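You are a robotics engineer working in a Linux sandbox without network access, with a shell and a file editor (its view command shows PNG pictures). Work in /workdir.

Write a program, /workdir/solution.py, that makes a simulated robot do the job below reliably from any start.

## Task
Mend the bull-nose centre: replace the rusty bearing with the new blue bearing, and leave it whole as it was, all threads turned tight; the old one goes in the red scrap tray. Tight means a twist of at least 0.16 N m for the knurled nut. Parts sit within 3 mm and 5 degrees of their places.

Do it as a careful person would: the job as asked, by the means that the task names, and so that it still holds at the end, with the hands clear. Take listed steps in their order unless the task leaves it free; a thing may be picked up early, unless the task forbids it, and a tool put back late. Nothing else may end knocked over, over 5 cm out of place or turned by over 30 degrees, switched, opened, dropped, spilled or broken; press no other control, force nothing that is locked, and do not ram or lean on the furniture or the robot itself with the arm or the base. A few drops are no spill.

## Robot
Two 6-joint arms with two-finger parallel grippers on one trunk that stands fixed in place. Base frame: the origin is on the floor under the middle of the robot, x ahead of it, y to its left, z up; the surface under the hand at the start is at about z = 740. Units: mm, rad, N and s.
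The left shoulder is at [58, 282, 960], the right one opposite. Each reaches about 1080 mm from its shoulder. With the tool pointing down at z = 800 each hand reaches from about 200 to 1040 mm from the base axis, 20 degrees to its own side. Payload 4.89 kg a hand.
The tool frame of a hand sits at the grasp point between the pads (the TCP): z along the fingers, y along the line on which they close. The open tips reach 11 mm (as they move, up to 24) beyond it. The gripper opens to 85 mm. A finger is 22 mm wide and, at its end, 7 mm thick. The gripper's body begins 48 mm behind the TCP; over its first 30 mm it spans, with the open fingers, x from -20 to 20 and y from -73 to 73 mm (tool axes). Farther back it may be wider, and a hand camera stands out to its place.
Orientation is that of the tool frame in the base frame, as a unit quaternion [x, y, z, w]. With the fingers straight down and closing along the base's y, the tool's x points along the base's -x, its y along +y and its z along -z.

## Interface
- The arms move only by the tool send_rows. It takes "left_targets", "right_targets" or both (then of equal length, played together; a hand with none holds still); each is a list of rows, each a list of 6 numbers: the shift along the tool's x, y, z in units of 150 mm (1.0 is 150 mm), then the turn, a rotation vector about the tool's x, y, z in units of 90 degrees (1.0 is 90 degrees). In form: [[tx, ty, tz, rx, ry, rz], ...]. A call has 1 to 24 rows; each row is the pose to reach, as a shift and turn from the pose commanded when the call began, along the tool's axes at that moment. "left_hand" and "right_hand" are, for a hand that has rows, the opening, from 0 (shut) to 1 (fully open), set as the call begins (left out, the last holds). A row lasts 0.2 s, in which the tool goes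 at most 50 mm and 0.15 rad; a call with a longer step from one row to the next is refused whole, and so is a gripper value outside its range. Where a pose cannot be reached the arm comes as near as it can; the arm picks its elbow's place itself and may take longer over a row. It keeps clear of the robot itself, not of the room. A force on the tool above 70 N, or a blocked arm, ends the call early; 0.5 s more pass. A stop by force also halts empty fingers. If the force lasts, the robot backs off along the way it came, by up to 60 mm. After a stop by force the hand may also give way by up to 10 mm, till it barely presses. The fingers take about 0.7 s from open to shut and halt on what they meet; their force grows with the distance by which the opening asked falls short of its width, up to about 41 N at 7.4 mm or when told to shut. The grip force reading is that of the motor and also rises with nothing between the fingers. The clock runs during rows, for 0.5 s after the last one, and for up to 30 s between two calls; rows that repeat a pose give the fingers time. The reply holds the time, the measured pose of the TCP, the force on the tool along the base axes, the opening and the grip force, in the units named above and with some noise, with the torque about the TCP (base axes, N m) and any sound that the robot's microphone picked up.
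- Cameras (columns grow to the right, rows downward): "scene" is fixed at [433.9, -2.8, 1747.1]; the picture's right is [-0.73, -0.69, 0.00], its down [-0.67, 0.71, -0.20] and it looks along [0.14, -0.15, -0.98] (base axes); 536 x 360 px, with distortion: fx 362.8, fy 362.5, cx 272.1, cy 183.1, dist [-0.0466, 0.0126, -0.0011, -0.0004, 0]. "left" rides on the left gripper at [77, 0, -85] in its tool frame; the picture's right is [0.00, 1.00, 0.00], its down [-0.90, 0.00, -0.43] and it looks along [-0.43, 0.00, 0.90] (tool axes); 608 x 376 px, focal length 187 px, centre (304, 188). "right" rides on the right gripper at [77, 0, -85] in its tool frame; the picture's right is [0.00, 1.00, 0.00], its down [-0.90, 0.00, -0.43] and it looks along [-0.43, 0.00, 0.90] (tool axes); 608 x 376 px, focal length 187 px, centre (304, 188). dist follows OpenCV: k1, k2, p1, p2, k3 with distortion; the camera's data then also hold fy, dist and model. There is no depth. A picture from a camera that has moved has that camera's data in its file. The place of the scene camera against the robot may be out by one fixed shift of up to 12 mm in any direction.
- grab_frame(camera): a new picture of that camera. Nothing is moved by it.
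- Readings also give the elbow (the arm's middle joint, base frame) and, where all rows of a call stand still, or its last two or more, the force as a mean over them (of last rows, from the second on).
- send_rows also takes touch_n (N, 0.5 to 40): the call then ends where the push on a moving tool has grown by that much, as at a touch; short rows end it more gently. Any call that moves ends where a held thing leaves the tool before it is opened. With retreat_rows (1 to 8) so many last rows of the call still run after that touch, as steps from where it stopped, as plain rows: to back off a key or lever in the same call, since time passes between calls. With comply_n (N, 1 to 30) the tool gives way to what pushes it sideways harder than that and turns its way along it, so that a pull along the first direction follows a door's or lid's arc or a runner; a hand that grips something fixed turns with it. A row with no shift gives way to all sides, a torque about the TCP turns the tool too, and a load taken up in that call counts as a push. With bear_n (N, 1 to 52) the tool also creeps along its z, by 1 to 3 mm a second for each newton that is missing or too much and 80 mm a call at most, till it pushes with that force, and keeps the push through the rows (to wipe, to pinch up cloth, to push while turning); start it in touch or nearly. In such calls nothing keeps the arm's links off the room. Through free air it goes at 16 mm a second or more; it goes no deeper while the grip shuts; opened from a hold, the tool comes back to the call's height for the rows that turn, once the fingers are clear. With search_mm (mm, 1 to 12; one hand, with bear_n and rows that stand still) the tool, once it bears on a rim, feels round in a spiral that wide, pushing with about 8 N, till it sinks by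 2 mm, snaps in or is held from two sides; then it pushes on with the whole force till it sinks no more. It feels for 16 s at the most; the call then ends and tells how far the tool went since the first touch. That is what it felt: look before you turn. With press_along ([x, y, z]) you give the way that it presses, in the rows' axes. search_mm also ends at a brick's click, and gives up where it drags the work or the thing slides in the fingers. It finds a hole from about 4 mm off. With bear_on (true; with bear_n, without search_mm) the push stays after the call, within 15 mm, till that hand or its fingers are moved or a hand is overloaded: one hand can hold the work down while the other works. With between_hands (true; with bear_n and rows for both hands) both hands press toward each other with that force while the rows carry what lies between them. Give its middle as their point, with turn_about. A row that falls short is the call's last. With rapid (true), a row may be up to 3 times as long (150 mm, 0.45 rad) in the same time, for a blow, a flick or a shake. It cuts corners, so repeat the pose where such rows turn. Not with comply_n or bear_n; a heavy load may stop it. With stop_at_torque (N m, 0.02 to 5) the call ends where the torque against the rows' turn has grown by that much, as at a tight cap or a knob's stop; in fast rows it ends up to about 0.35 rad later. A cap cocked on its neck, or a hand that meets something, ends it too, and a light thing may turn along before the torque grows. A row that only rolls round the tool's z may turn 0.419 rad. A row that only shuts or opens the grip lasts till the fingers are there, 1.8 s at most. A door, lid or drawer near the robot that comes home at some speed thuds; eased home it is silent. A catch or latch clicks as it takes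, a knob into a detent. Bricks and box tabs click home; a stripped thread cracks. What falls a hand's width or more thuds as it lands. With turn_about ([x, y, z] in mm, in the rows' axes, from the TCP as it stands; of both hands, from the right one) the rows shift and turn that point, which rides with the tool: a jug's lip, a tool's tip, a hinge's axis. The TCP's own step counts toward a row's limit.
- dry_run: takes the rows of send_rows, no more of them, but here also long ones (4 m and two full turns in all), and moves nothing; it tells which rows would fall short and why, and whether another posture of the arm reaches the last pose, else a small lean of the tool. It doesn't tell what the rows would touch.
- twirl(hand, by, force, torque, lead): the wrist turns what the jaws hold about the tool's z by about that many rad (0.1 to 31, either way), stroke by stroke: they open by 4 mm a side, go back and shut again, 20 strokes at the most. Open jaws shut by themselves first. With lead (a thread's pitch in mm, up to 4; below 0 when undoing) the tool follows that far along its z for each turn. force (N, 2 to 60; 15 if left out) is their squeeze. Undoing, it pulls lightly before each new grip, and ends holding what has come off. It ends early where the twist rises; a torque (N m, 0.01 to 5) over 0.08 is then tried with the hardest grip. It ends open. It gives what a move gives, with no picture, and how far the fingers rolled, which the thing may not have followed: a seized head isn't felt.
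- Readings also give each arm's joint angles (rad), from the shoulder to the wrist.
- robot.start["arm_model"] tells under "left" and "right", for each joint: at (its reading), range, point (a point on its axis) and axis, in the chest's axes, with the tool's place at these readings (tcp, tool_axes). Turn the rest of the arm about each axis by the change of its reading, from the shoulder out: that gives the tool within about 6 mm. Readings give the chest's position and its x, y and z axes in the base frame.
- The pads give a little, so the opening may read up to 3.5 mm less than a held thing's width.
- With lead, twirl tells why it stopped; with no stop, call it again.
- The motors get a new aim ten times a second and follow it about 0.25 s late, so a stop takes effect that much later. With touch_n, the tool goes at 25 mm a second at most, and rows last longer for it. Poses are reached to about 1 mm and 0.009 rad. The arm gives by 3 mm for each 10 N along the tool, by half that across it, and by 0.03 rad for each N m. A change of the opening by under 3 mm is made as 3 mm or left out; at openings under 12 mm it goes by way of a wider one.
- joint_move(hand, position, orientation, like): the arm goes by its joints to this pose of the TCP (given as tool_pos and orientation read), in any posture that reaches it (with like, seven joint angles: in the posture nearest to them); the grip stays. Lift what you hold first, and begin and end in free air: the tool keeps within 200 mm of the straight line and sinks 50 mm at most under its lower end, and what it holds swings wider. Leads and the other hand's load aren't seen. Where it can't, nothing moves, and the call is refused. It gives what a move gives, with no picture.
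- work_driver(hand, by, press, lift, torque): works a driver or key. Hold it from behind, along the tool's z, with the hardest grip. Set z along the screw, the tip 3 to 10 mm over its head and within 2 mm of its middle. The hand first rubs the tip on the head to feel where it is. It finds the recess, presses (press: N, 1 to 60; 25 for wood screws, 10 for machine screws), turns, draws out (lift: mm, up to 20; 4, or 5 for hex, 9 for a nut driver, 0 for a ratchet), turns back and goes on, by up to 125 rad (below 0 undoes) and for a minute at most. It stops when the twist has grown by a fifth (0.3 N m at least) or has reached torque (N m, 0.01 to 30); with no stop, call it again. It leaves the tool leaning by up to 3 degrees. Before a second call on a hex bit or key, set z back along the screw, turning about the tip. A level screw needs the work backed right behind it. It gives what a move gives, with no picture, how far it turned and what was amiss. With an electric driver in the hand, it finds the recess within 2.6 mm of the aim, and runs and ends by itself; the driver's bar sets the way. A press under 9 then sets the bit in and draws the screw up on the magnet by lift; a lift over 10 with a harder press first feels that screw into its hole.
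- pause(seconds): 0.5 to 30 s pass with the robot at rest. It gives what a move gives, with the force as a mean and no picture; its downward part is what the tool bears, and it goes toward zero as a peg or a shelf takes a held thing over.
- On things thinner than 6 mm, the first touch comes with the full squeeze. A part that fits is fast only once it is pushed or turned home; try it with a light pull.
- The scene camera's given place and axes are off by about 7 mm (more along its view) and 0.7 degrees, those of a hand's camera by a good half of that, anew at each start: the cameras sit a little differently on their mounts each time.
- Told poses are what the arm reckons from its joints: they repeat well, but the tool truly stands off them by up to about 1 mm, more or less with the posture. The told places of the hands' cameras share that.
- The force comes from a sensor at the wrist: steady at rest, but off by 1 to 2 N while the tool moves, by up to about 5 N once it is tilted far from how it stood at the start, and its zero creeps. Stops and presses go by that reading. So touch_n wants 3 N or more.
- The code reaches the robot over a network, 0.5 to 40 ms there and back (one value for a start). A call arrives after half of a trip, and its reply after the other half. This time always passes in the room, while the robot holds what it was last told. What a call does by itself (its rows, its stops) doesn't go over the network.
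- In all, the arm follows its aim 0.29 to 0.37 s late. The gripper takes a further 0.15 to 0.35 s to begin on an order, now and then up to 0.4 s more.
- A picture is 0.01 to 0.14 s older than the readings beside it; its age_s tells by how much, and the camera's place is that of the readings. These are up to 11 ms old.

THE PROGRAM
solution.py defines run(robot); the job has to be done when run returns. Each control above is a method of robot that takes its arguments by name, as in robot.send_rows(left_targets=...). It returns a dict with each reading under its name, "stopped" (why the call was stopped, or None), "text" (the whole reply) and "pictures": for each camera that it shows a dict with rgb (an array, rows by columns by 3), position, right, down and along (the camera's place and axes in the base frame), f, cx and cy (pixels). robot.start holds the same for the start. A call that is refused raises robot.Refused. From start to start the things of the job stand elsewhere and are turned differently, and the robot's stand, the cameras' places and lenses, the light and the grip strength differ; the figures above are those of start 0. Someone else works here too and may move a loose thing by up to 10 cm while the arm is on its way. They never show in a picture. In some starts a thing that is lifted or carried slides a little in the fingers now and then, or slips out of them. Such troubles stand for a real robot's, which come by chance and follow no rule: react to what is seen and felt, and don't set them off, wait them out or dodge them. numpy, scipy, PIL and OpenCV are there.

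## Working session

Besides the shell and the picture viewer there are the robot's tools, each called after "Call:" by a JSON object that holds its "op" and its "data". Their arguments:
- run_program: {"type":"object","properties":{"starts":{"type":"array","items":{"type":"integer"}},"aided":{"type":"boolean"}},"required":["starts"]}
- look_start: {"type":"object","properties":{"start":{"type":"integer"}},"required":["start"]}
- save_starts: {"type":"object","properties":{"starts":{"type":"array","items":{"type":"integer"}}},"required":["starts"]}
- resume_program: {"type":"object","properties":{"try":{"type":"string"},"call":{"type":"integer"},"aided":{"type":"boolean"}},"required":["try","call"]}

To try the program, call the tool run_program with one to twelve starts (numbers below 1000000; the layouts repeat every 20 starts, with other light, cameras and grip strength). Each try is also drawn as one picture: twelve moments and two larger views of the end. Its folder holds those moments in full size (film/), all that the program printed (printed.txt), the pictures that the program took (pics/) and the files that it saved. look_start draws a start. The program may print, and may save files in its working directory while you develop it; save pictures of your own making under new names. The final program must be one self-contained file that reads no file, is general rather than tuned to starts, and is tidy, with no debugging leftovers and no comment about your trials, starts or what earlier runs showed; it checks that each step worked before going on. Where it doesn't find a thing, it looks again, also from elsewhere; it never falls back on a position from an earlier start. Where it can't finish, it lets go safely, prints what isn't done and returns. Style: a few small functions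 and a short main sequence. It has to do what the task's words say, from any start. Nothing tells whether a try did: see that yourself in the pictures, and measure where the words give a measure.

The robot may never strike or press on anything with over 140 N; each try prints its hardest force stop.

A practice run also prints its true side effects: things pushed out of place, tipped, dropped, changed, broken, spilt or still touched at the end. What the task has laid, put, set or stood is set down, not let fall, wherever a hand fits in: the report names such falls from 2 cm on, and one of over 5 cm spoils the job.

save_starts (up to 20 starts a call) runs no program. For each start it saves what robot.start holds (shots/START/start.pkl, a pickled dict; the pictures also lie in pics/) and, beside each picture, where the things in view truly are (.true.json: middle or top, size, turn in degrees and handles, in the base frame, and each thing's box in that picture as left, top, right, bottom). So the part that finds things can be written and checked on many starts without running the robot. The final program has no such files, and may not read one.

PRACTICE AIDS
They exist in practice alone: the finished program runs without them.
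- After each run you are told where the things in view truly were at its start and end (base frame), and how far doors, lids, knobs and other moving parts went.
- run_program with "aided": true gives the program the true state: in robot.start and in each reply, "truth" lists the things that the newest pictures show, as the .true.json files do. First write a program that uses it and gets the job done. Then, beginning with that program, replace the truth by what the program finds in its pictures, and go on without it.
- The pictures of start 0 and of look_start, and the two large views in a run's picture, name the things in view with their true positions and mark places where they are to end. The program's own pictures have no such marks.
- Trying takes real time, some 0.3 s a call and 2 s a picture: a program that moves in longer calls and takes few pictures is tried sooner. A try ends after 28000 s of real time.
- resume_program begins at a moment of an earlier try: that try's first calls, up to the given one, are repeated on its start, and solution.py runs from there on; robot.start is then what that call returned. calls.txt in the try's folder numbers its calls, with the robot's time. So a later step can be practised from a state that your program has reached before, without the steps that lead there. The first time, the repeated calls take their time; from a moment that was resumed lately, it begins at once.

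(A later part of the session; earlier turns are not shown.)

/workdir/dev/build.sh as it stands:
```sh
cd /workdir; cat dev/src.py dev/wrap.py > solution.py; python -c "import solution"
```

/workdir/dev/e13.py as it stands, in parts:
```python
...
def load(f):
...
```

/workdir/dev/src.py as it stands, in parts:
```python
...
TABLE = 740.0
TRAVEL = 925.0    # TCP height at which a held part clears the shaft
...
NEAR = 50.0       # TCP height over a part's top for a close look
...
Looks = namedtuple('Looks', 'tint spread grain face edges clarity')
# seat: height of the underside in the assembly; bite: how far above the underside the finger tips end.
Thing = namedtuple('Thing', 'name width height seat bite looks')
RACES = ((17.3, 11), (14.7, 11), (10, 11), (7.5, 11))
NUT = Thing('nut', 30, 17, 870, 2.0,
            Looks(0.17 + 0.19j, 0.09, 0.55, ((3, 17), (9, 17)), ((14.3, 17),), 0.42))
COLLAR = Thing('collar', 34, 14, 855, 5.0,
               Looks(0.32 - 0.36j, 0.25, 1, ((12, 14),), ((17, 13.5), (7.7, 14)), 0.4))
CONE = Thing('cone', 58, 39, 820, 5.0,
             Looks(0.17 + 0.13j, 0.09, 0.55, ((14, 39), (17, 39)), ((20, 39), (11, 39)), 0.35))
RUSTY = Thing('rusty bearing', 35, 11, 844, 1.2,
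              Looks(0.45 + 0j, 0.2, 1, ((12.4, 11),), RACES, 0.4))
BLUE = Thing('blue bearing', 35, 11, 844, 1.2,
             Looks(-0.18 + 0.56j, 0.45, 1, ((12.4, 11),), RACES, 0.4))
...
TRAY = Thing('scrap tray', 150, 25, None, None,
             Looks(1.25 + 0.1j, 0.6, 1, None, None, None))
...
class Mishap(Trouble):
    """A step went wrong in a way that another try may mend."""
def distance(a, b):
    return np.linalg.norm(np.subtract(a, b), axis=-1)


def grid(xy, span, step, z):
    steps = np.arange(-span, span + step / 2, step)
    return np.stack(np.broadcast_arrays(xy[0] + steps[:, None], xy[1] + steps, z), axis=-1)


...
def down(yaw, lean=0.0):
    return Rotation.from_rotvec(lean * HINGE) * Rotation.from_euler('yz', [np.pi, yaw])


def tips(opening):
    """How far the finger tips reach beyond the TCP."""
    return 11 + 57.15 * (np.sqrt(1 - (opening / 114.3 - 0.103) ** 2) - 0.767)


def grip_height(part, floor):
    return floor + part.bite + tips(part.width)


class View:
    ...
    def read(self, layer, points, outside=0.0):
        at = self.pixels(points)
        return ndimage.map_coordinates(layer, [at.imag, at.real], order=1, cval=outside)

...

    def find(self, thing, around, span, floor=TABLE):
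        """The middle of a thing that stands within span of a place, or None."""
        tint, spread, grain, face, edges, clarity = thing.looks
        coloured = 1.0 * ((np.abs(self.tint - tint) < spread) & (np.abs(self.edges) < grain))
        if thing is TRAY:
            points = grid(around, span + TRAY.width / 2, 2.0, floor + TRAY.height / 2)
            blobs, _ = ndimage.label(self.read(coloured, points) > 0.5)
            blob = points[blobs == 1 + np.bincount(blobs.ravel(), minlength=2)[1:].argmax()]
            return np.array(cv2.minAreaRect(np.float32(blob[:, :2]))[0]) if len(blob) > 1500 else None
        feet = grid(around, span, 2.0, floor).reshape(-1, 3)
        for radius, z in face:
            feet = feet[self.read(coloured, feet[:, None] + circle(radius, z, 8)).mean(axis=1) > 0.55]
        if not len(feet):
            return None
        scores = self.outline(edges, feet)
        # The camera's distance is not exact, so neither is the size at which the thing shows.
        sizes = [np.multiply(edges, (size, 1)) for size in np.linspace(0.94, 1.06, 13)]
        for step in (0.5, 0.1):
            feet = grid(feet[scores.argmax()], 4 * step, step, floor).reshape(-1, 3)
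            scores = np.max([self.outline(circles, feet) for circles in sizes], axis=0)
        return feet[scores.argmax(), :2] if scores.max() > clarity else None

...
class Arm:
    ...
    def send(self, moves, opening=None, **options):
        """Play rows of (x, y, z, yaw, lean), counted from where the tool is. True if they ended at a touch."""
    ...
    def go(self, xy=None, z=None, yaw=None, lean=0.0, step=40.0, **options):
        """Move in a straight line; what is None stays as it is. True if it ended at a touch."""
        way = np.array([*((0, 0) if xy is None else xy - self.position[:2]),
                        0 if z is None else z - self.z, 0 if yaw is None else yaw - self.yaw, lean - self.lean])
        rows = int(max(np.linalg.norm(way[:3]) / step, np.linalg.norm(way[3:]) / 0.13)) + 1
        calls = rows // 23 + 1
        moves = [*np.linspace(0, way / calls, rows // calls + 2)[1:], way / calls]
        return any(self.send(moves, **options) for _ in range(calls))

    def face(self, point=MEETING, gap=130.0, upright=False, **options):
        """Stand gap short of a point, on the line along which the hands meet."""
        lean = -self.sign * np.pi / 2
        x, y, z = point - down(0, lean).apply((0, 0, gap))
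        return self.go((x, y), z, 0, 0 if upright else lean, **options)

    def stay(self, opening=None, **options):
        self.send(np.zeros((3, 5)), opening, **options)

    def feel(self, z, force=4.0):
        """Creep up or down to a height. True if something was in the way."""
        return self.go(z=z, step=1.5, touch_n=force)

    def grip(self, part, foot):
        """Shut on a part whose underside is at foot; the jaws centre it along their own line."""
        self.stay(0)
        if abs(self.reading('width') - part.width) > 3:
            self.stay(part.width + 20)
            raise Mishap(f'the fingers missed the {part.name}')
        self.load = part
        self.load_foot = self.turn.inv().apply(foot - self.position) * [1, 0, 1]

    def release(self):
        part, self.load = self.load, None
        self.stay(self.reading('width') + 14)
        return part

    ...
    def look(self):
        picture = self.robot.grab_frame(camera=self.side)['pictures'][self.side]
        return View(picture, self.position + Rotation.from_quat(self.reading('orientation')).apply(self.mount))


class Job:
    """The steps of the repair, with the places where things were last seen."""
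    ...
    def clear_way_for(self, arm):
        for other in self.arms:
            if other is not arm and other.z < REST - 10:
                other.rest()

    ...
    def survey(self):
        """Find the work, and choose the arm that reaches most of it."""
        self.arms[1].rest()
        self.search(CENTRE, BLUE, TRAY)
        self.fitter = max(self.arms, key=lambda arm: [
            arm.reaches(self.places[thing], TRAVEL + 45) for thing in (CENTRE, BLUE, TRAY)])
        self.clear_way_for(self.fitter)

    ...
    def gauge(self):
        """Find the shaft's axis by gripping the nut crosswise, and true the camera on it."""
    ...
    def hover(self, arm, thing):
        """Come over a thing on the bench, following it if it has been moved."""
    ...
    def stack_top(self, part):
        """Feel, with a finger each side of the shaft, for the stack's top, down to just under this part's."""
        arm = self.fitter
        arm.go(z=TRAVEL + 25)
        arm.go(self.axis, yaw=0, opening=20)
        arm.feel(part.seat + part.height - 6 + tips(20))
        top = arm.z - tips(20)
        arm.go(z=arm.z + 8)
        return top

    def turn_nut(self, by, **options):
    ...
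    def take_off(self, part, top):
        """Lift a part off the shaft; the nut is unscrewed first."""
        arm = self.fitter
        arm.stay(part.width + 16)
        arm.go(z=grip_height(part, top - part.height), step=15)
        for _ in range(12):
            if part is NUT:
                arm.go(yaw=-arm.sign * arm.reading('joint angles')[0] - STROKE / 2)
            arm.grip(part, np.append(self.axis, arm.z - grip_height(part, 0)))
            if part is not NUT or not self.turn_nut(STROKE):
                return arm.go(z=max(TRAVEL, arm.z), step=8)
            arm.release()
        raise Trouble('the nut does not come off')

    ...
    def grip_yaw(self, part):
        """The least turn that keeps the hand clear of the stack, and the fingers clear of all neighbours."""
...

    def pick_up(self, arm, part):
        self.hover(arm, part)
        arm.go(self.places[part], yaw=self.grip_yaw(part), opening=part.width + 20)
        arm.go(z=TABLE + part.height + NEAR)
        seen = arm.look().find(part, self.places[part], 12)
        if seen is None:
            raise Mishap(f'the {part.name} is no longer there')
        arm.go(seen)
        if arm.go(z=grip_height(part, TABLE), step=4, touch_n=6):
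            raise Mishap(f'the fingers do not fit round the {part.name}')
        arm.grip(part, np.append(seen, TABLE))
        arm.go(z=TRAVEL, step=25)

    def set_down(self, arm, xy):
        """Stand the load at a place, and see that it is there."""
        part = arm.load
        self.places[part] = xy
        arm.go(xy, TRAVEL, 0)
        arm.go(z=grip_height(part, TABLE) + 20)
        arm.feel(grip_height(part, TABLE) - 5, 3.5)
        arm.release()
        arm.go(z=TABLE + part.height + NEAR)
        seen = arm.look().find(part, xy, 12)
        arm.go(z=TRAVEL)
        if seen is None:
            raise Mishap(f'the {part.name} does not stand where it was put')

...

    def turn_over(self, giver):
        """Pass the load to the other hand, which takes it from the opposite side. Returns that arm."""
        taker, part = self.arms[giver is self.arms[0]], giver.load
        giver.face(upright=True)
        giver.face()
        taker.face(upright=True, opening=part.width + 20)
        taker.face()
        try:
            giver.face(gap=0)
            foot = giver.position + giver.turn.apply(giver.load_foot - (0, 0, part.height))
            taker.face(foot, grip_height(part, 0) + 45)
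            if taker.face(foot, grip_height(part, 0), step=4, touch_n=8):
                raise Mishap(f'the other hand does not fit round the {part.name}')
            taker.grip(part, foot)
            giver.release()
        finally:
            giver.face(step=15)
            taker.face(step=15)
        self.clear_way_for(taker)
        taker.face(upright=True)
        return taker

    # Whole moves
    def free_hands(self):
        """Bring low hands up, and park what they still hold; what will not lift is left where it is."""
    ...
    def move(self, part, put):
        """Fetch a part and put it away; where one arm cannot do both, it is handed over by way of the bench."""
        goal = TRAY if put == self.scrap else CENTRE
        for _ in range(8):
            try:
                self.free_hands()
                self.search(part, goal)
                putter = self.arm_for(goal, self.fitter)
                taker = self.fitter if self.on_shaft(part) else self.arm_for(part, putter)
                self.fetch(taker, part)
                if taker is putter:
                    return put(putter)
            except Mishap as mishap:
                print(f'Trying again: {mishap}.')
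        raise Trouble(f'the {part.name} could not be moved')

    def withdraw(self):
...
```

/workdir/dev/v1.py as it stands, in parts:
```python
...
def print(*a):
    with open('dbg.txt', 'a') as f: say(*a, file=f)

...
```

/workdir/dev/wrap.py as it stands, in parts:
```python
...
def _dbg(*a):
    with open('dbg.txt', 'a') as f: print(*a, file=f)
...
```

```bash
cd /workdir/dev; python - <<'EOF'
s=open('src.py').read()
def rep(a,b):
    global s
    assert s.count(a)==1,(s.count(a),a)
    s=s.replace(a,b)
rep('''# seat: height of the underside in the assembly; bite: how far above the underside the finger tips end.
Thing = namedtuple('Thing', 'name width height seat bite looks')
''','''# seat: height of the underside in the assembly; bite: how far above the underside the finger tips end;
# underside: the looks of a part that lies upside down, where they differ enough to tell.
Thing = namedtuple('Thing', 'name width height seat bite looks underside', defaults=[None])
''')
rep('''((3, 17), (9, 17)), ((14.3, 17),), 0.42))
''','''((3, 17), (9, 17)), ((14.3, 17),), 0.42),
            Looks(0.17 + 0.19j, 0.09, 0.55, ((10, 17),), ((14.3, 17), (6, 17)), 0.46))
''')
rep('''((20, 39), (11, 39)), 0.35))
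''','''((20, 39), (11, 39)), 0.35),
             Looks(0.17 + 0.13j, 0.09, 0.55, ((23, 39),), ((28.7, 39), (17.7, 39)), 0.48))
''')
a=s.index('    def find(self'); b=s.index('        feet = grid(around, span, 2.0')
s=s[:a]+'''    def coloured(self, looks):
        return 1.0 * ((np.abs(self.tint - looks.tint) < looks.spread) & (np.abs(self.edges) < looks.grain))

    def find(self, thing, around, span, floor=TABLE):
        """The middle of a thing that stands, either way up, within span of a place, or None."""
        if thing is TRAY:
            points = grid(around, span + TRAY.width / 2, 2.0, floor + TRAY.height / 2)
            blobs, _ = ndimage.label(self.read(self.coloured(TRAY.looks), points) > 0.5)
            blob = points[blobs == 1 + np.bincount(blobs.ravel(), minlength=2)[1:].argmax()]
            return np.array(cv2.minAreaRect(np.float32(blob[:, :2]))[0]) if len(blob) > 1500 else None
        xy = self.match(thing.looks, around, span, floor)
        return self.match(thing.underside, around, span, floor) if xy is None else xy

    def match(self, looks, around, span, floor=TABLE):
        """The middle of a round thing with these looks, or None."""
        if looks is None:
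            return None
        coloured, (*_, face, edges, clarity) = self.coloured(looks), looks
'''+s[b:]
rep('''    def grip(self, part, foot):''','''    def sound(self, floor, opening):
        """The height of what lies under the finger tips, felt for down to floor."""
        self.stay(opening)
        self.feel(floor + tips(opening))
        top = self.z - tips(opening)
        self.go(z=self.z + 8)
        return top

    def grip(self, part, foot):''')
rep('''        arm.go(self.axis, yaw=0, opening=20)
        arm.feel(part.seat + part.height - 6 + tips(20))
        top = arm.z - tips(20)
        arm.go(z=arm.z + 8)
        return top
''','''        arm.go(self.axis, yaw=0)
        return arm.sound(part.seat + part.height - 6, 20)
''')
a=s.index('    def pick_up('); b=s.index('    def set_down(')
s=s[:a]+'''    def inspect(self, arm, part):
        """Come close over a part on the bench. True if it lies upside down."""
        self.hover(arm, part)
        arm.go(self.places[part], yaw=self.grip_yaw(part), opening=part.width + 20)
        arm.go(z=TABLE + part.height + NEAR)
        view = arm.look()
        underside = view.match(part.underside, self.places[part], 20)
        seen = view.find(part, self.places[part], 20) if underside is None else underside
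        if seen is None:
            raise Mishap(f'the {part.name} is no longer there')
        self.places[part] = seen
        arm.go(seen)
        if part is COLLAR:   # the right way up, it stands on its spigot, with the flange 4 mm higher
            return arm.sound(TABLE + 6, 27) < TABLE + part.height - 2
        return underside is not None

    def pick_up(self, arm, part):
        """Lift a part from the bench. One that lay badly has to be parked and taken afresh."""
        overturned = self.inspect(arm, part)
        arm.stay(part.width + 20)
        cramped = arm.go(z=grip_height(part, TABLE), step=4, touch_n=6)
        if cramped:
            arm.go(z=arm.z + 1.5)
        arm.grip(part, np.append(self.places[part], TABLE))
        arm.go(z=TRAVEL, step=25)
        if overturned:
            self.turn_over(arm)
        if overturned or cramped:
            raise Mishap(f'the {part.name} lay ' + ('upside down' if overturned else 'in a tight place'))

'''+s[b:]
rep('''from the opposite side. Returns that arm."""''','''from the opposite side."""''')
rep('''        taker.face(upright=True)
        return taker
''','''        taker.face(upright=True)
''')
rep('for _ in range(8):\n            try:','for _ in range(12):\n            try:')
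open('src.py','w').write(s)
EOF
cat > flip.py <<'EOF'

def run(robot):
    """flip the three parts as they come off, then do the job"""
    job = Job(robot); job.survey(); job.gauge()
    def flip_park(arm):
        part = arm.load
        job.turn_over(arm); job.free_hands()
    steps = [(NUT, flip_park), (COLLAR, flip_park), (CONE, flip_park), (RUSTY, job.scrap),
             (BLUE, job.fit), (CONE, job.fit), (COLLAR, job.fit), (NUT, job.fit)]
    try:
        for s in steps: job.move(*s)
        print('Done')
    except Trouble as t: print('Stopped', t)
    job.withdraw()
EOF
cat src.py flip.py wrap.py > ../solution.py; cd ..; python -c "import solution"
```

```text
(no output)
```

Call:
{"op": "run_program", "data": {"starts": [59,60,61,62,63,64], "aided": true}}

```text
start 59: the program ran to its end; ended at 1158 s after 436 calls; force stops 0; side effects: none; picture: runs/030_start59/film.png
truly, at the start (base frame, mm): blue bearing middle [573.0, -85.0, 745.0], turned 152.0 degrees; centre cone middle [640.0, 50.0, 839.0], turned -90.0 degrees; brass clamp collar middle [640.0, 50.0, 862.0], turned -90.0 degrees; knurled nut middle [640.0, 50.0, 878.0], turned -90.0 degrees; centre scrap top [679.0, -280.0, 744.0], turned -91.0 degrees; red scrap tray middle [679.0, -280.0, 752.0], turned -91.0 degrees; leaflet middle [836.0, 79.0, 873.0], turned -86.0 degrees
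truly, at the end (base frame, mm): centre cone middle [640.0, 50.0, 839.0], turned -87.0 degrees; brass clamp collar middle [640.0, 50.0, 862.0], turned -114.0 degrees; knurled nut middle [640.0, 50.0, 879.0], turned -31.0 degrees; rusty bearing middle [680.0, -280.0, 749.0], turned -90.0 degrees; centre scrap top [679.0, -280.0, 744.0], turned -91.0 degrees
Trying again: the cone lay upside down.
Trying again: the collar lay upside down.
Trying again: the collar is no longer there.
Trying again: the nut slipped out of the hand.
Trying again: the nut lay upside down.
Done

start 60: the program ran to its end; ended at 1249 s after 481 calls; force stops 0; side effects: none; picture: runs/030_start60/film.png
truly, at the start (base frame, mm): blue bearing middle [525.0, 41.0, 745.0], turned -58.0 degrees; centre cone middle [640.0, 50.0, 839.0], turned -90.0 degrees; brass clamp collar middle [640.0, 50.0, 862.0], turned -90.0 degrees; knurled nut middle [640.0, 50.0, 878.0], turned -90.0 degrees; centre scrap top [667.0, -128.0, 744.0], turned 137.0 degrees; red scrap tray middle [667.0, -128.0, 752.0], turned 137.0 degrees
truly, at the end (base frame, mm): centre cone middle [640.0, 50.0, 839.0], turned -90.0 degrees; brass clamp collar middle [640.0, 50.0, 862.0], turned -104.0 degrees; knurled nut middle [640.0, 50.0, 879.0], turned -30.0 degrees; rusty bearing middle [668.0, -130.0, 749.0], turned -90.0 degrees; centre scrap top [667.0, -128.0, 744.0], turned 137.0 degrees
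Trying again: the nut slipped out of the hand.
Trying again: the nut lay upside down.
Trying again: the cone lay upside down.
Trying again: the collar lay upside down.
Trying again: the nut lay upside down.
Done

start 61: the program ran to its end; ended at 1099 s after 419 calls; force stops 0; side effects: none; picture: runs/030_start61/film.png
truly, at the start (base frame, mm): blue bearing middle [662.0, 18.0, 745.0], turned 162.0 degrees; centre cone middle [740.0, 50.0, 839.0], turned -90.0 degrees; brass clamp collar middle [740.0, 50.0, 862.0], turned -90.0 degrees; knurled nut middle [740.0, 50.0, 878.0], turned -90.0 degrees; centre scrap top [758.0, -96.0, 744.0], turned -5.0 degrees; red scrap tray middle [758.0, -96.0, 752.0], turned -5.0 degrees
truly, at the end (base frame, mm): centre cone middle [740.0, 50.0, 839.0], turned -90.0 degrees; brass clamp collar middle [740.0, 50.0, 862.0], turned -90.0 degrees; knurled nut middle [740.0, 50.0, 879.0], turned -27.0 degrees; rusty bearing middle [764.0, -98.0, 749.0], turned -90.0 degrees; centre scrap top [758.0, -96.0, 744.0], turned -5.0 degrees
Trying again: the fingers missed the rusty bearing.
Trying again: the cone lay upside down.
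Trying again: the collar lay upside down.
Trying again: the nut lay upside down.
Done

start 62: the program ran to its end; ended at 1105 s after 409 calls; force stops 0; side effects: none; picture: runs/030_start62/film.png
truly, at the start (base frame, mm): blue bearing middle [604.0, 171.0, 745.0], turned -31.0 degrees; centre cone middle [640.0, 50.0, 839.0], turned -90.0 degrees; brass clamp collar middle [640.0, 50.0, 862.0], turned -90.0 degrees; knurled nut middle [640.0, 50.0, 878.0], turned -90.0 degrees; centre scrap top [661.0, -175.0, 744.0], turned -66.0 degrees; red scrap tray middle [661.0, -175.0, 752.0], turned -66.0 degrees
truly, at the end (base frame, mm): centre cone middle [640.0, 50.0, 839.0], turned -90.0 degrees; brass clamp collar middle [640.0, 50.0, 862.0], turned -90.0 degrees; knurled nut middle [640.0, 50.0, 879.0], turned -20.0 degrees; rusty bearing middle [664.0, -175.0, 749.0], turned -90.0 degrees; centre scrap top [661.0, -175.0, 744.0], turned -66.0 degrees
Trying again: the cone lay upside down.
Trying again: the collar lay upside down.
Trying again: the nut lay upside down.
Done

start 63: the program ran to its end; ended at 1121 s after 405 calls; force stops 0; side effects: none; picture: runs/030_start63/film.png
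truly, at the start (base frame, mm): blue bearing middle [609.0, -70.0, 745.0], turned 6.0 degrees; centre cone middle [690.0, 0.0, 839.0], turned -90.0 degrees; brass clamp collar middle [690.0, 0.0, 862.0], turned -90.0 degrees; knurled nut middle [690.0, 0.0, 878.0], turned -90.0 degrees; centre scrap top [561.0, -267.0, 744.0], turned -126.0 degrees; red scrap tray middle [561.0, -267.0, 752.0], turned -126.0 degrees
truly, at the end (base frame, mm): centre cone middle [691.0, 0.0, 839.0], turned -91.0 degrees; brass clamp collar middle [690.0, 0.0, 862.0], turned -90.0 degrees; knurled nut middle [690.0, 0.0, 879.0], turned -21.0 degrees; rusty bearing middle [566.0, -268.0, 749.0], turned -90.0 degrees; centre scrap top [561.0, -267.0, 744.0], turned -126.0 degrees; red scrap tray middle [561.0, -267.0, 752.0], turned -126.0 degrees
Trying again: the cone lay upside down.
Trying again: the collar lay upside down.
Trying again: the nut lay upside down.
Done

start 64: the program ran to its end; ended at 1136 s after 429 calls; force stops 0; side effects: none; picture: runs/030_start64/film.png
truly, at the start (base frame, mm): blue bearing middle [664.0, -35.0, 745.0], turned -100.0 degrees; centre cone middle [840.0, 50.0, 839.0], turned -90.0 degrees; brass clamp collar middle [840.0, 50.0, 862.0], turned -90.0 degrees; knurled nut middle [840.0, 50.0, 878.0], turned -90.0 degrees; centre scrap top [899.0, -159.0, 744.0], turned -100.0 degrees
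truly, at the end (base frame, mm): centre cone middle [840.0, 50.0, 839.0], turned -90.0 degrees; brass clamp collar middle [840.0, 50.0, 862.0], turned -91.0 degrees; knurled nut middle [840.0, 50.0, 879.0], turned 29.0 degrees; rusty bearing middle [903.0, -159.0, 749.0], turned -90.0 degrees; centre scrap top [899.0, -159.0, 744.0], turned -100.0 degrees
Trying again: the cone lay upside down.
Trying again: the collar lay upside down.
Trying again: the nut lay upside down.
Done
```

```bash
cd /workdir/runs; grep -B8 -A10 "missed the rusty" 030_start61/dbg.txt | cut -c1-200; cd ../dev; python summ.py 030 | cut -c1-190
```

```text
178 t=463 r fetch/stack_top/sound/feel [744.4, 46.4, 921.9] F=[-0.3, 0.4, -0.2] w=20.3   
179 t=468 r fetch/stack_top/sound/feel [744.1, 46.2, 898.1] F=[0.4, 1.4, 0.1] w=20.3   
180 t=470 r fetch/stack_top/sound/feel [744.2, 46.7, 887.7] F=[-0.2, 2.0, -0.7] w=20.3 TOUCH  
181 t=471 r fetch/stack_top/sound [744.2, 46.3, 896.1] F=[0.1, 1.4, -0.5] w=20.3   
182 t=473 r fetch/take_off [744.2, 46.3, 896.1] F=[0.2, 1.0, -0.5] w=51.1   
183 t=474 r fetch/take_off [744.1, 46.6, 877.1] F=[0.0, 1.0, -1.0] w=51.1   
184 t=476 r fetch/take_off/grip [744.0, 49.3, 878.9] F=[2.4, 9.0, 2.2] w=14.7   
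185 t=479 r fetch/take_off/grip [744.0, 49.4, 878.9] F=[0.1, 0.9, -0.6] w=54.9   
!!! Mishap the fingers missed the rusty bearing
186 t=480 r free_hands [744.3, 46.7, 923.4] F=[-0.4, 1.1, -0.7] w=54.9   
187 t=482 r fetch/stack_top [744.2, 46.6, 949.8] F=[0.1, 0.1, -0.1] w=54.9   
188 t=483 r fetch/stack_top [739.7, 49.3, 949.7] F=[-0.6, 0.7, -0.6] w=54.9   
189 t=484 r fetch/stack_top/sound [739.7, 49.3, 949.7] F=[-0.4, 0.8, -0.7] w=19.6   
190 t=489 r fetch/stack_top/sound/feel [739.6, 49.5, 924.3] F=[-0.5, 0.3, -0.7] w=19.6   
191 t=493 r fetch/stack_top/sound/feel [739.5, 49.6, 898.7] F=[-0.7, 0.5, -0.6] w=19.6   
192 t=497 r fetch/stack_top/sound/feel [739.5, 49.3, 879.1] F=[-0.3, 0.7, 0.4] w=19.6 TOUCH  
193 t=498 r fetch/stack_top/sound [739.4, 49.5, 887.1] F=[0.1, 0.4, -1.6] w=19.6   
194 t=500 r fetch/take_off [739.4, 49.5, 887.0] F=[0.4, 0.5, -1.7] w=50.8   
195 t=502 r fetch/take_off [739.5, 49.7, 867.7] F=[-0.5, 0.9, -0.1] w=50.8   
030_start59 r blue[0.3 0. ][0.2] cone[0.3 0. ][33.0, 0.0] coll[ 0.6 -0.1][-0.2] nut[-0.3 -0.3][4.7, 4.7, 4.7, 4.6, 4.6] 
      93 TRUTH knurled nut [426.0, 92.0, 1082.0] tilt 180
      240 fetch/pick_up/turn_over/face !!! Mishap the cone lay upside down
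      305 fetch/pick_up/turn_over/face !!! Mishap the collar lay upside down
      319 fetch/pick_up/inspect !!! Mishap the collar is no longer there
      360 t=865 r fetch/pick_up [510.2, 6.3, 845.8] F=[0.0, 0.5, 0.3] w=0.0   ['s    ['stopped in row 5 (right hand): the held thing left the tool; the 
      361 fetch/pick_up/release !!! Mishap the nut slipped out of the hand
      363 TRUTH knurled nut [511.0, 4.0, 748.0] tilt 180
      386 fetch/pick_up/turn_over/face !!! Mishap the nut lay upside down
030_start60 r blue[ 0.1 -0.1][0.2] cone[0.2 0.2][3.3, 3.3, 3.2, 3.0, 2.8] coll[0.3 0.3][1.5, 1.3] nut[-0.3 -0.1][-0.3] 
      93 TRUTH knurled nut [426.0, 93.0, 1082.0] tilt 180
       96 t=274 l flip_park/free_hands/park/set_down [545.2, -45.9, 785.9] F=[0.2    ['stopped in row 6 (left hand): the held thing left the tool; the c
      97 flip_park/free_hands/park/set_down/release !!! Mishap the nut slipped out of the hand
      101 TRUTH knurled nut [546.0, -44.0, 748.0] tilt 180
      124 fetch/pick_up/turn_over/face !!! Mishap the nut lay upside down
      158 TRUTH knurled nut [428.0, 92.0, 1081.0] tilt 179
      164 TRUTH knurled nut [544.0, -45.0, 748.0] tilt 180
      192 TRUTH brass clamp collar [428.0, 93.0, 1079.0] tilt 179
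      305 fetch/pick_up/turn_over/face !!! Mishap the cone lay upside down
      377 fetch/pick_up/turn_over/face !!! Mishap the collar lay upside down
      440 fetch/pick_up/turn_over/face !!! Mishap the nut lay upside down
030_start61 r blue[-0.1  0. ][0.0] cone[ 0.3 -0.1][0.2] coll[ 0.  -0.2][-0.4] nut[0.  0.1][0.2] 
      95 TRUTH knurled nut [429.0, 92.0, 1084.0] tilt 180
      101 TRUTH knurled nut [629.0, -58.0, 748.0] tilt 180
      129 TRUTH brass clamp collar [428.0, 92.0, 1079.0] tilt 180
      135 TRUTH brass clamp collar [581.0, -7.0, 747.0] tilt 180
      164 TRUTH centre cone [428.0, 92.0, 1095.0] tilt 179
      185 fetch/take_off/grip !!! Mishap the fingers missed the rusty bearing
      254 fetch/pick_up/turn_over/face !!! Mishap the cone lay upside down
      317 fetch/pick_up/turn_over/face !!! Mishap the collar lay upside down
      378 fetch/pick_up/turn_over/face !!! Mishap the nut lay upside down
030_start62 r blue[ 0.5 -0.2][0.2] cone[0.5 0.1][0.1] coll[-0.1 -0.2][-0.3] nut[-0.2 -0.2][-0.2] 
      97 TRUTH knurled nut [429.0, 92.0, 1084.0] tilt 180
      103 TRUTH knurled nut [514.0, 5.0, 748.0] tilt 180
      131 TRUTH brass clamp collar [429.0, 92.0, 1079.0] tilt 180
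      137 TRUTH brass clamp collar [513.0, 93.0, 747.0] tilt 180
      166 TRUTH centre cone [428.0, 92.0, 1095.0] tilt 180
      172 TRUTH centre cone [577.0, -71.0, 759.0] tilt 180
      244 fetch/pick_up/turn_over/face !!! Mishap the cone lay upside down
      307 fetch/pick_up/turn_over/face !!! Mishap the collar lay upside down
      368 fetch/pick_up/turn_over/face !!! Mishap the nut lay upside down
      FORCE 394 t=940 r fit/screw_down/turn_nut/feel [640.3, 49.4, 902.9] F=[-1.2, -2.3, -9.4] w=28.8   
030_start63 r blue[-0.2  0. ][-0.1] cone[0.5 0.2][-0.1] coll[ 0.2 -0.2][-0.1] nut[0.1 0.1][-0.1] 
      93 TRUTH knurled nut [429.0, 92.0, 1084.0] tilt 180
      99 TRUTH knurled nut [563.0, 44.0, 748.0] tilt 180
      127 TRUTH brass clamp collar [428.0, 92.0, 1078.0] tilt 179
      133 TRUTH brass clamp collar [687.0, -135.0, 747.0] tilt 180
      162 TRUTH centre cone [428.0, 91.0, 1095.0] tilt 180
      240 fetch/pick_up/turn_over/face !!! Mishap the cone lay upside down
      303 fetch/pick_up/turn_over/face !!! Mishap the collar lay upside down
      364 fetch/pick_up/turn_over/face !!! Mishap the nut lay upside down
030_start64 l blue[0.6 0. ][0.1] cone[0.6 0.3][0.2] coll[ 0.6 -0.1][0.0] nut[-0.4 -0.1][0.0] 
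      95 TRUTH knurled nut [611.0, -92.0, 1085.0] tilt 180
      101 TRUTH knurled nut [712.0, 94.0, 748.0] tilt 180
      129 TRUTH brass clamp collar [612.0, -92.0, 1079.0] tilt 180
      135 TRUTH brass clamp collar [704.0, 177.0, 747.0] tilt 180
      164 TRUTH centre cone [613.0, -92.0, 1095.0] tilt 179
      264 fetch/pick_up/turn_over/face !!! Mishap the cone lay upside down
      327 fetch/pick_up/turn_over/face !!! Mishap the collar lay upside down
      388 fetch/pick_up/turn_over/face !!! Mishap the nut lay upside down
```

```bash
cd /workdir/runs; grep -E "^ ?1(6[5-9]|7[0-8]) t=" 030_start61/dbg.txt | cut -c1-160; grep -E "^ *17[3-6]" 030_start61/calls.txt | cut -c1-400; grep -B12 -A6 "no longer there" 030_start59/dbg.txt | cut -c1-160
```

```text
166 t=436 l flip_park/free_hands/park/set_down [533.0, 57.7, 925.5] F=[-0.9, -0.5, 0.5] w=57.7   
167 t=437 l flip_park/free_hands/park/set_down [533.5, 58.1, 784.7] F=[-0.5, 0.0, 1.1] w=57.7   
168 t=442 l flip_park/free_hands/park/set_down/feel [534.4, 58.0, 764.8] F=[-0.3, -1.1, 0.5] w=57.7 TOUCH  
169 t=444 l flip_park/free_hands/park/set_down/release [534.3, 58.0, 763.8] F=[-0.4, 0.0, 0.6] w=72.4   
170 t=445 l flip_park/free_hands/park/set_down [533.4, 57.6, 828.7] F=[-0.1, -0.7, 0.2] w=72.4   
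172 t=447 l flip_park/free_hands/park/set_down [532.7, 57.9, 925.7] F=[-0.5, -0.5, -0.1] w=72.4   
173 t=448 l fetch/clear_way_for/rest [532.6, 57.8, 934.1] F=[-0.3, -0.4, 0.0] w=72.4   
174 t=451 l fetch/clear_way_for/rest [431.0, 399.2, 1130.8] F=[-0.5, -0.7, -0.1] w=72.4   
175 t=453 r fetch/stack_top [426.6, -399.4, 950.5] F=[0.0, 0.6, -0.9] w=72.4   
176 t=457 r fetch/stack_top [744.4, 46.5, 946.5] F=[0.3, 0.6, -0.3] w=72.4   
177 t=459 r fetch/stack_top/sound [744.5, 46.4, 946.7] F=[0.0, 0.7, -0.4] w=20.3   
178 t=463 r fetch/stack_top/sound/feel [744.4, 46.4, 921.9] F=[-0.3, 0.4, -0.2] w=20.3   
173 448.1 s send_rows
174 451.3 s send_rows
175 453.3 s send_rows
176 457.1 s send_rows
309 t=774 l free_hands/park/set_down/feel [513.4, 95.5, 770.2] F=[0.1, 0.1, 0.5] w=34.1 TOUCH  
310 t=776 l free_hands/park/set_down/release [513.4, 95.5, 770.2] F=[0.2, 0.1, 0.2] w=48.0   
311 t=777 l free_hands/park/set_down [513.5, 95.4, 803.5] F=[0.3, 0.3, 0.0] w=48.0   
      FIND 312 collar span 12: [514.4  93.9] 0.67
313 t=779 l free_hands/park/set_down [512.8, 95.6, 925.5] F=[0.0, 0.1, -0.3] w=48.0   
314 t=780 l fetch/clear_way_for/rest [512.7, 95.6, 934.7] F=[0.4, 0.3, -0.3] w=48.0   
315 t=783 l fetch/clear_way_for/rest [429.7, 399.3, 1130.7] F=[0.3, 0.0, 0.1] w=48.0   
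316 t=787 r fetch/pick_up/inspect/hover [515.1, 94.4, 925.7] F=[-0.7, -0.2, 0.3] w=48.7   
      FIND 317 collar span 130: [514.3  94.2] 0.74
318 t=789 r fetch/pick_up/inspect [515.2, 94.3, 925.7] F=[-0.8, -0.3, 0.2] w=53.5   
319 t=791 r fetch/pick_up/inspect [515.0, 94.7, 804.6] F=[-0.7, 0.2, 0.4] w=53.5   
      FIND 320 collar span 20: None 
!!! Mishap the collar is no longer there
321 t=793 r free_hands [514.4, 94.2, 924.9] F=[-0.4, 0.1, 0.8] w=53.5   
322 t=794 r fetch/pick_up/inspect/hover [514.3, 94.2, 924.8] F=[-0.6, 0.2, 0.6] w=53.5   
      FIND 323 collar span 130: [566.1  70.8] 0.71
324 t=796 r fetch/pick_up/inspect/hover [566.2, 70.3, 925.2] F=[0.0, 0.2, 0.3] w=53.5   
      FIND 325 collar span 130: [567.   70.5] 0.75
326 t=798 r fetch/pick_up/inspect [567.0, 70.3, 925.0] F=[-1.1, 0.4, 0.0] w=53.5   
```

```bash
cd /workdir/dev; cat > e16.py <<'EOF'
import pickle,sys,glob
from src import *
for f in sorted(glob.glob(f'../runs/{sys.argv[1]}*/log.pkl')):
    out=[]
    for e in pickle.load(open(f,'rb')):
        if e['pos'] is None: continue
        z=Rotation.from_quat(e['quat']).apply((0,0,1)); out.append(f"{e['n']}:{np.hypot(z[0],z[1])*1000:.0f}")
    print(f.split('/')[-2],' '.join(out[::2]))
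EOF
python e16.py 030; python e16.py 022_start3; grep -h -m1 -o "stopped in row.*row's line.*" -r ../runs/00*/printed.txt | head -2
```

```text
030_start59 4:0 9:3 22:4 100:0 134:2 169:2 191:2 197:3 221:3 247:4 255:6 282:3 312:3 320:4 325:3 352:6 364:3 387:8 398:3
030_start60 4:2 9:3 22:6 102:4 125:6 136:4 159:4 193:4 228:2 250:6 259:4 283:6 306:6 317:6 351:3 378:7 389:4 418:4 441:8 452:6
030_start61 4:3 8:2 14:0 96:6 130:7 165:8 199:8 208:8 232:8 255:4 266:9 291:6 318:6 329:6 356:6 379:6 390:11
030_start62 4:2 8:0 13:3 26:3 104:4 138:6 173:6 195:2 201:2 225:2 251:4 259:4 284:4 314:9 322:6 349:7 375:7 383:7
030_start63 4:2 9:0 22:2 100:0 134:3 169:2 191:6 197:6 221:7 247:2 255:6 280:8 310:4 318:10 345:8 371:4 379:10
030_start64 4:0 11:3 24:4 102:3 136:7 171:3 192:2 200:2 213:4 221:2 245:2 271:9 279:0 304:2 334:8 342:0 369:2 395:9 403:4
022_start35 4:0 9:3 22:3 85:0 102:0 120:2 139:2 145:2 167:2 172:2 195:2 216:2
022_start36 4:2 9:2 22:4 85:4 102:4 120:3 139:0 145:0 167:2 190:2 211:3
022_start37 4:3 9:3 22:6 85:2 102:2 116:6 121:3 129:4 148:2 157:3 166:6 171:6 193:2 218:0 228:2 249:2
022_start38 4:2 9:2 22:4 85:0 102:2 120:3 139:3 145:3 167:2 195:4 215:3
022_start39 4:0 9:3 22:4 85:0 102:0 120:2 139:3 145:3 167:3 190:2 211:2
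stopped in row 6 (right hand): the force on the tool changed by as much as was asked; the commanded pose now lies on the row's line, as far along as the tool got
stopped in row 8 (right hand): the force on the tool changed by as much as was asked; the commanded pose now lies on the row's line, as far along as the tool got"]
```

```bash
cd /workdir/dev; python - <<'EOF'
s=open('src.py').read()
a='''        return any(self.send(moves, **options) for _ in range(calls))
'''
b='''        if any(self.send(moves, **options) for _ in range(calls)):
            return True
        return np.linalg.norm(way[:3]) > 200 and self.go(xy, z, yaw, lean)   # a long way ends a few mm off
'''
assert a in s
open('src.py','w').write(s.replace(a,b))
EOF
cat > tight.py <<'EOF'

def run(robot):
    """leave parts in tight places as they come off, then do the job"""
    job = Job(robot); job.survey(); job.gauge()
    rng = np.random.default_rng(int(job.places[BLUE][0] * 10))
    sides = [np.array(d) for d in ((-1, 0), (0, 1), (0, -1), (1, 0))]
    sides.sort(key=lambda d: -min(distance(job.axis + 70 * d, job.places[BLUE]), distance(job.axis + 70 * d, job.places[TRAY]) - 60))
    def beside(arm):
        part = arm.load; d = sides.pop(0)
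        xy = job.axis + d * (50 + part.width / 2 + rng.uniform(1, 5)) + d[::-1] * rng.uniform(-20, 20)
        job.places[part] = xy; _dbg('!!! PLACE', part.name, xy - job.axis)
        arm.go(xy, TRAVEL, job.grip_yaw(part)); arm.go(z=grip_height(part, TABLE) + 12, step=3, touch_n=5); arm.release(); arm.go(z=TRAVEL)
    def in_tray(arm):
        part = arm.load; a = rng.uniform(0, 6.3)
        job.set_down(arm, job.places[TRAY] + 22 * np.array([np.cos(a), np.sin(a)]))
    steps = [(NUT, beside), (COLLAR, beside), (CONE, job.park), (RUSTY, in_tray), (RUSTY, job.scrap), (BLUE, beside),
             (BLUE, job.fit), (CONE, job.fit), (COLLAR, job.fit), (NUT, job.fit)]
    try:
        for s in steps: job.move(*s)
        print('Done')
    except Trouble as t: print('Stopped', t)
    job.withdraw()
EOF
cat src.py tight.py wrap.py > ../solution.py; cd ..; python -c "import solution"
```

```text
(no output)
```

Call:
{"op": "run_program", "data": {"starts": [35,38,43,59], "aided": true}}

```text
start 35: the program ran to its end; ended at 869 s after 331 calls; force stops 0; side effects: none; picture: runs/031_start35/film.png
truly, at the start (base frame, mm): blue bearing middle [488.0, -1.0, 745.0], turned 103.0 degrees; centre cone middle [640.0, 50.0, 839.0], turned -90.0 degrees; brass clamp collar middle [640.0, 50.0, 862.0], turned -90.0 degrees; knurled nut middle [640.0, 50.0, 878.0], turned -90.0 degrees; centre scrap top [527.0, -236.0, 744.0], turned -77.0 degrees; red scrap tray middle [527.0, -236.0, 752.0], turned -77.0 degrees
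truly, at the end (base frame, mm): blue bearing middle [640.0, 50.0, 849.0], turned 114.0 degrees; centre cone middle [640.0, 50.0, 839.0], turned -90.0 degrees; brass clamp collar middle [640.0, 50.0, 862.0], turned -90.0 degrees; knurled nut middle [640.0, 50.0, 879.0], turned -31.0 degrees; rusty bearing middle [535.0, -236.0, 749.0], turned -165.0 degrees; centre scrap top [531.0, -236.0, 744.0], turned -78.0 degrees; red scrap tray middle [531.0, -236.0, 752.0], turned -78.0 degrees
Trying again: the blue bearing lay in a tight place.
Trying again: the blue bearing is no longer there.
Trying again: the nut lay in a tight place.
Done

start 38: the program ran to its end; ended at 985 s after 393 calls; force stops 0; side effects: none; picture: runs/031_start38/film.png
truly, at the start (base frame, mm): blue bearing middle [766.0, 0.0, 745.0], turned -65.0 degrees; centre cone middle [640.0, 0.0, 839.0], turned -90.0 degrees; brass clamp collar middle [640.0, 0.0, 862.0], turned -90.0 degrees; knurled nut middle [640.0, 0.0, 878.0], turned -90.0 degrees; centre scrap top [644.0, -251.0, 744.0], turned -123.0 degrees; red scrap tray middle [644.0, -251.0, 752.0], turned -123.0 degrees
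truly, at the end (base frame, mm): blue bearing middle [640.0, 0.0, 849.0], turned -50.0 degrees; centre cone middle [640.0, 0.0, 839.0], turned -90.0 degrees; brass clamp collar middle [640.0, 0.0, 862.0], turned -80.0 degrees; knurled nut middle [640.0, 0.0, 878.0], turned 58.0 degrees; rusty bearing middle [656.0, -254.0, 749.0], turned -25.0 degrees; centre scrap top [658.0, -254.0, 744.0], turned -126.0 degrees
Trying again: the nut slipped out of the hand.
Trying again: the nut lay in a tight place.
Trying again: the fingers missed the nut.
Trying again: the blue bearing lay in a tight place.
Trying again: the blue bearing slipped out of the hand.
Trying again: the blue bearing is not where it was.
Trying again: the blue bearing slipped out of the hand.
Trying again: the nut lay in a tight place.
Done

start 43: the program ran to its end; ended at 899 s after 345 calls; force stops 0; side effects: none; picture: runs/031_start43/film.png
truly, at the start (base frame, mm): blue bearing middle [609.0, -70.0, 745.0], turned 6.0 degrees; centre cone middle [690.0, 0.0, 839.0], turned -90.0 degrees; brass clamp collar middle [690.0, 0.0, 862.0], turned -90.0 degrees; knurled nut middle [690.0, 0.0, 878.0], turned -90.0 degrees; centre scrap top [561.0, -267.0, 744.0], turned -126.0 degrees; red scrap tray middle [561.0, -267.0, 752.0], turned -126.0 degrees
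truly, at the end (base frame, mm): blue bearing middle [690.0, 0.0, 849.0], turned -4.0 degrees; centre cone middle [690.0, 0.0, 839.0], turned -88.0 degrees; brass clamp collar middle [690.0, 0.0, 862.0], turned -91.0 degrees; knurled nut middle [690.0, 0.0, 879.0], turned -26.0 degrees; rusty bearing middle [565.0, -267.0, 749.0], turned -71.0 degrees; centre scrap top [562.0, -267.0, 744.0], turned -126.0 degrees; red scrap tray middle [562.0, -267.0, 752.0], turned -126.0 degrees
Trying again: the cone slipped out of the hand.
Trying again: the cone is not where it was.
Trying again: the blue bearing lay in a tight place.
Trying again: the nut lay in a tight place.
Done

start 59: the program ran to its end; ended at 922 s after 351 calls; force stops 0; side effects: none; picture: runs/031_start59/film.png
truly, at the start (base frame, mm): blue bearing middle [573.0, -85.0, 745.0], turned 152.0 degrees; centre cone middle [640.0, 50.0, 839.0], turned -90.0 degrees; brass clamp collar middle [640.0, 50.0, 862.0], turned -90.0 degrees; knurled nut middle [640.0, 50.0, 878.0], turned -90.0 degrees; centre scrap top [679.0, -280.0, 744.0], turned -91.0 degrees; red scrap tray middle [679.0, -280.0, 752.0], turned -91.0 degrees; leaflet middle [836.0, 79.0, 873.0], turned -86.0 degrees
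truly, at the end (base frame, mm): blue bearing middle [640.0, 50.0, 849.0], turned 155.0 degrees; centre cone middle [640.0, 51.0, 839.0], turned -87.0 degrees; brass clamp collar middle [640.0, 50.0, 862.0], turned -15.0 degrees; knurled nut middle [640.0, 50.0, 878.0], turned -32.0 degrees; rusty bearing middle [679.0, -288.0, 749.0], turned -84.0 degrees; centre scrap top [679.0, -287.0, 744.0], turned -91.0 degrees
Trying again: the collar slipped out of the hand.
Trying again: the collar is not where it was.
Trying again: the blue bearing lay in a tight place.
Trying again: the nut lay in a tight place.
Done
```

```bash
cd /workdir/runs; grep -n -E "TRUTH (red|rusty)|!!!" 031_start38/dbg.txt | cut -c1-120; awk '/in_tray/{f=1} f{print; n++} n>42{exit}' 031_start38/dbg.txt | cut -c1-135
```

```text
9:      TRUTH red scrap tray [644.0, -251.0, 752.0] tilt 0
100:!!! PLACE nut [-67.96789501   4.40321119]
106:!!! Mishap the nut slipped out of the hand
123:!!! Mishap the nut lay in a tight place
144:!!! Mishap the fingers missed the nut
160:!!! PLACE nut [-6.13386672 66.49533343]
179:!!! PLACE collar [-14.50687341 -69.24861218]
202:      TRUTH rusty bearing [640.0, 0.0, 849.0] tilt 0
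229:      TRUTH rusty bearing [659.0, -285.0, 749.0] tilt 0
230:      TRUTH red scrap tray [644.0, -255.0, 752.0] tilt 0
246:      TRUTH rusty bearing [642.0, -267.0, 906.0] tilt 0
247:      TRUTH red scrap tray [652.0, -249.0, 752.0] tilt 0
250:      TRUTH rusty bearing [652.0, -249.0, 907.0] tilt 0
257:      TRUTH rusty bearing [653.0, -251.0, 749.0] tilt 0
272:!!! PLACE blue bearing [ 72.22371192 -10.03532911]
292:!!! Mishap the blue bearing lay in a tight place
296:!!! Mishap the blue bearing slipped out of the hand
299:      TRUTH rusty bearing [656.0, -255.0, 749.0] tilt 0
300:      TRUTH red scrap tray [658.0, -255.0, 752.0] tilt 0
302:!!! Mishap the blue bearing is not where it was
324:!!! Mishap the blue bearing slipped out of the hand
425:!!! Mishap the nut lay in a tight place
184 t=455 r in_tray/set_down [657.5, -284.4, 924.5] F=[0.3, -0.1, -0.1] w=34.3   
185 t=456 r in_tray/set_down [659.2, -284.5, 925.3] F=[-0.4, -0.1, -0.6] w=34.3   
186 t=458 r in_tray/set_down [660.2, -284.8, 787.5] F=[-2.0, -0.7, 8.3] w=34.3   
187 t=459 r in_tray/set_down/feel [660.3, -284.7, 787.9] F=[-0.9, -0.3, 2.5] w=34.3 TOUCH  
188 t=461 r in_tray/set_down/release [659.4, -284.7, 787.0] F=[0.2, -0.2, -0.5] w=48.3   
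189 t=462 r in_tray/set_down [659.1, -284.6, 801.1] F=[0.1, 0.2, -0.4] w=48.3   
      TRUTH rusty bearing [659.0, -285.0, 749.0] tilt 0
      TRUTH red scrap tray [644.0, -255.0, 752.0] tilt 0
      FIND 190 rusty bearing span 12: [ 661.9 -285.3] 0.49
191 t=464 r in_tray/set_down [658.8, -284.5, 925.2] F=[0.1, -0.3, -0.4] w=48.3   
192 t=466 r fetch/pick_up/inspect/hover [658.7, -284.5, 925.0] F=[0.3, -0.1, -0.8] w=48.3   
      TRUTH spacer sleeve [640.0, 0.0, 837.0] tilt 0
      FIND 193 rusty bearing span 130: [ 658.1 -286.5] 0.54
194 t=468 r fetch/pick_up/inspect [657.4, -286.8, 924.9] F=[0.3, -0.1, -0.4] w=55.3   
195 t=470 r fetch/pick_up/inspect [658.4, -286.9, 800.8] F=[0.2, -0.2, 0.3] w=55.3   
      FIND 196 rusty bearing span 20: [ 661.3 -287.1] 0.43
197 t=472 r fetch/pick_up/inspect [660.9, -287.2, 800.8] F=[-0.1, -0.4, -0.4] w=55.3   
198 t=473 r fetch/pick_up [660.9, -287.1, 800.8] F=[0.3, -0.2, -0.2] w=55.3   
199 t=476 r fetch/pick_up [661.3, -287.1, 764.5] F=[0.5, -0.7, 0.1] w=55.3   
200 t=478 r fetch/pick_up/grip [661.6, -287.1, 767.5] F=[-1.0, -2.3, 5.9] w=34.6   
      GRIP rusty bearing foot [ 0.2 -0.  27.5] yaw -0.87
201 t=481 r fetch/pick_up [660.7, -286.6, 922.2] F=[-0.3, -0.4, -1.3] w=34.6   
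202 t=483 r scrap/hover [643.9, -267.8, 924.2] F=[0.5, -0.7, -0.4] w=34.6   
      TRUTH rusty bearing [642.0, -267.0, 906.0] tilt 0
      TRUTH red scrap tray [652.0, -249.0, 752.0] tilt 0
      FIND 203 scrap tray span 130: [ 654.7 -249.8] 
204 t=485 r scrap/hover [654.7, -249.8, 925.0] F=[-0.4, -0.9, -1.1] w=34.6   
      TRUTH rusty bearing [652.0, -249.0, 907.0] tilt 0
      FIND 205 scrap tray span 130: [ 654.1 -251.1] 
206 t=486 r scrap/set_down [654.6, -251.5, 925.3] F=[-0.3, -0.5, -1.0] w=34.6   
207 t=488 r scrap/set_down [655.0, -251.4, 784.1] F=[0.2, -0.5, 0.1] w=34.6   
208 t=492 r scrap/set_down/feel [655.0, -251.4, 767.7] F=[0.1, -0.5, 0.3] w=34.6 TOUCH  
209 t=493 r scrap/set_down/release [655.0, -251.4, 767.7] F=[-0.3, -0.8, -0.2] w=48.6   
210 t=494 r scrap/set_down [654.9, -251.5, 801.1] F=[0.0, -0.8, -0.4] w=48.6   
      TRUTH rusty bearing [653.0, -251.0, 749.0] tilt 0
      FIND 211 rusty bearing span 12: [ 656.3 -251.5] 0.50
212 t=497 r scrap/set_down [654.4, -251.4, 924.8] F=[-0.1, -0.2, -0.9] w=48.6   
213 t=499 r fetch/pick_up/inspect/hover [768.0, -2.8, 926.1] F=[0.0, -0.4, -0.2] w=48.3   
214 t=500 r fetch/pick_up/inspect/hover [768.1, -2.7, 925.2] F=[0.5, -0.5, -0.6] w=48.3   
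      FIND 215 blue bearing span 130: [763.5  -1.4] 0.74
216 t=503 r fetch/pick_up/inspect [763.8, -1.3, 924.9] F=[0.0, -0.2, -0.2] w=55.6   
217 t=504 r fetch/pick_up/inspect [764.2, -1.2, 801.1] F=[0.2, -0.7, 0.2] w=55.6   
      FIND 218 blue bearing span 20: [7.662e+02 4.000e-01] 0.67
```

```bash
cd /workdir/dev; python - <<'EOF'
s=open('src.py').read()
def rep(a,b):
    global s
    assert s.count(a)==1,(s.count(a),a)
    s=s.replace(a,b)
rep('''    def turn_over(self, giver):''','''    def in_tray(self, arm, part):
        self.clear_way_for(arm)
        self.hover(arm, TRAY)
        seen = arm.look().find(part, self.places[TRAY], 64)
        return seen is not None and distance(seen, self.places[TRAY]) < 64

    def turn_over(self, giver):''')
rep('''        for _ in range(12):
            try:''','''        for attempt in range(12):
            try:''')
rep('''                taker = self.fitter if self.on_shaft''','''                if goal is TRAY and attempt > 3 and self.in_tray(putter, part):
                    return print(f'The {part.name} has fallen into the tray, and stays where it is.')
                taker = self.fitter if self.on_shaft''')
open('src.py','w').write(s)
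EOF
bash build.sh
```

```text
(no output)
```

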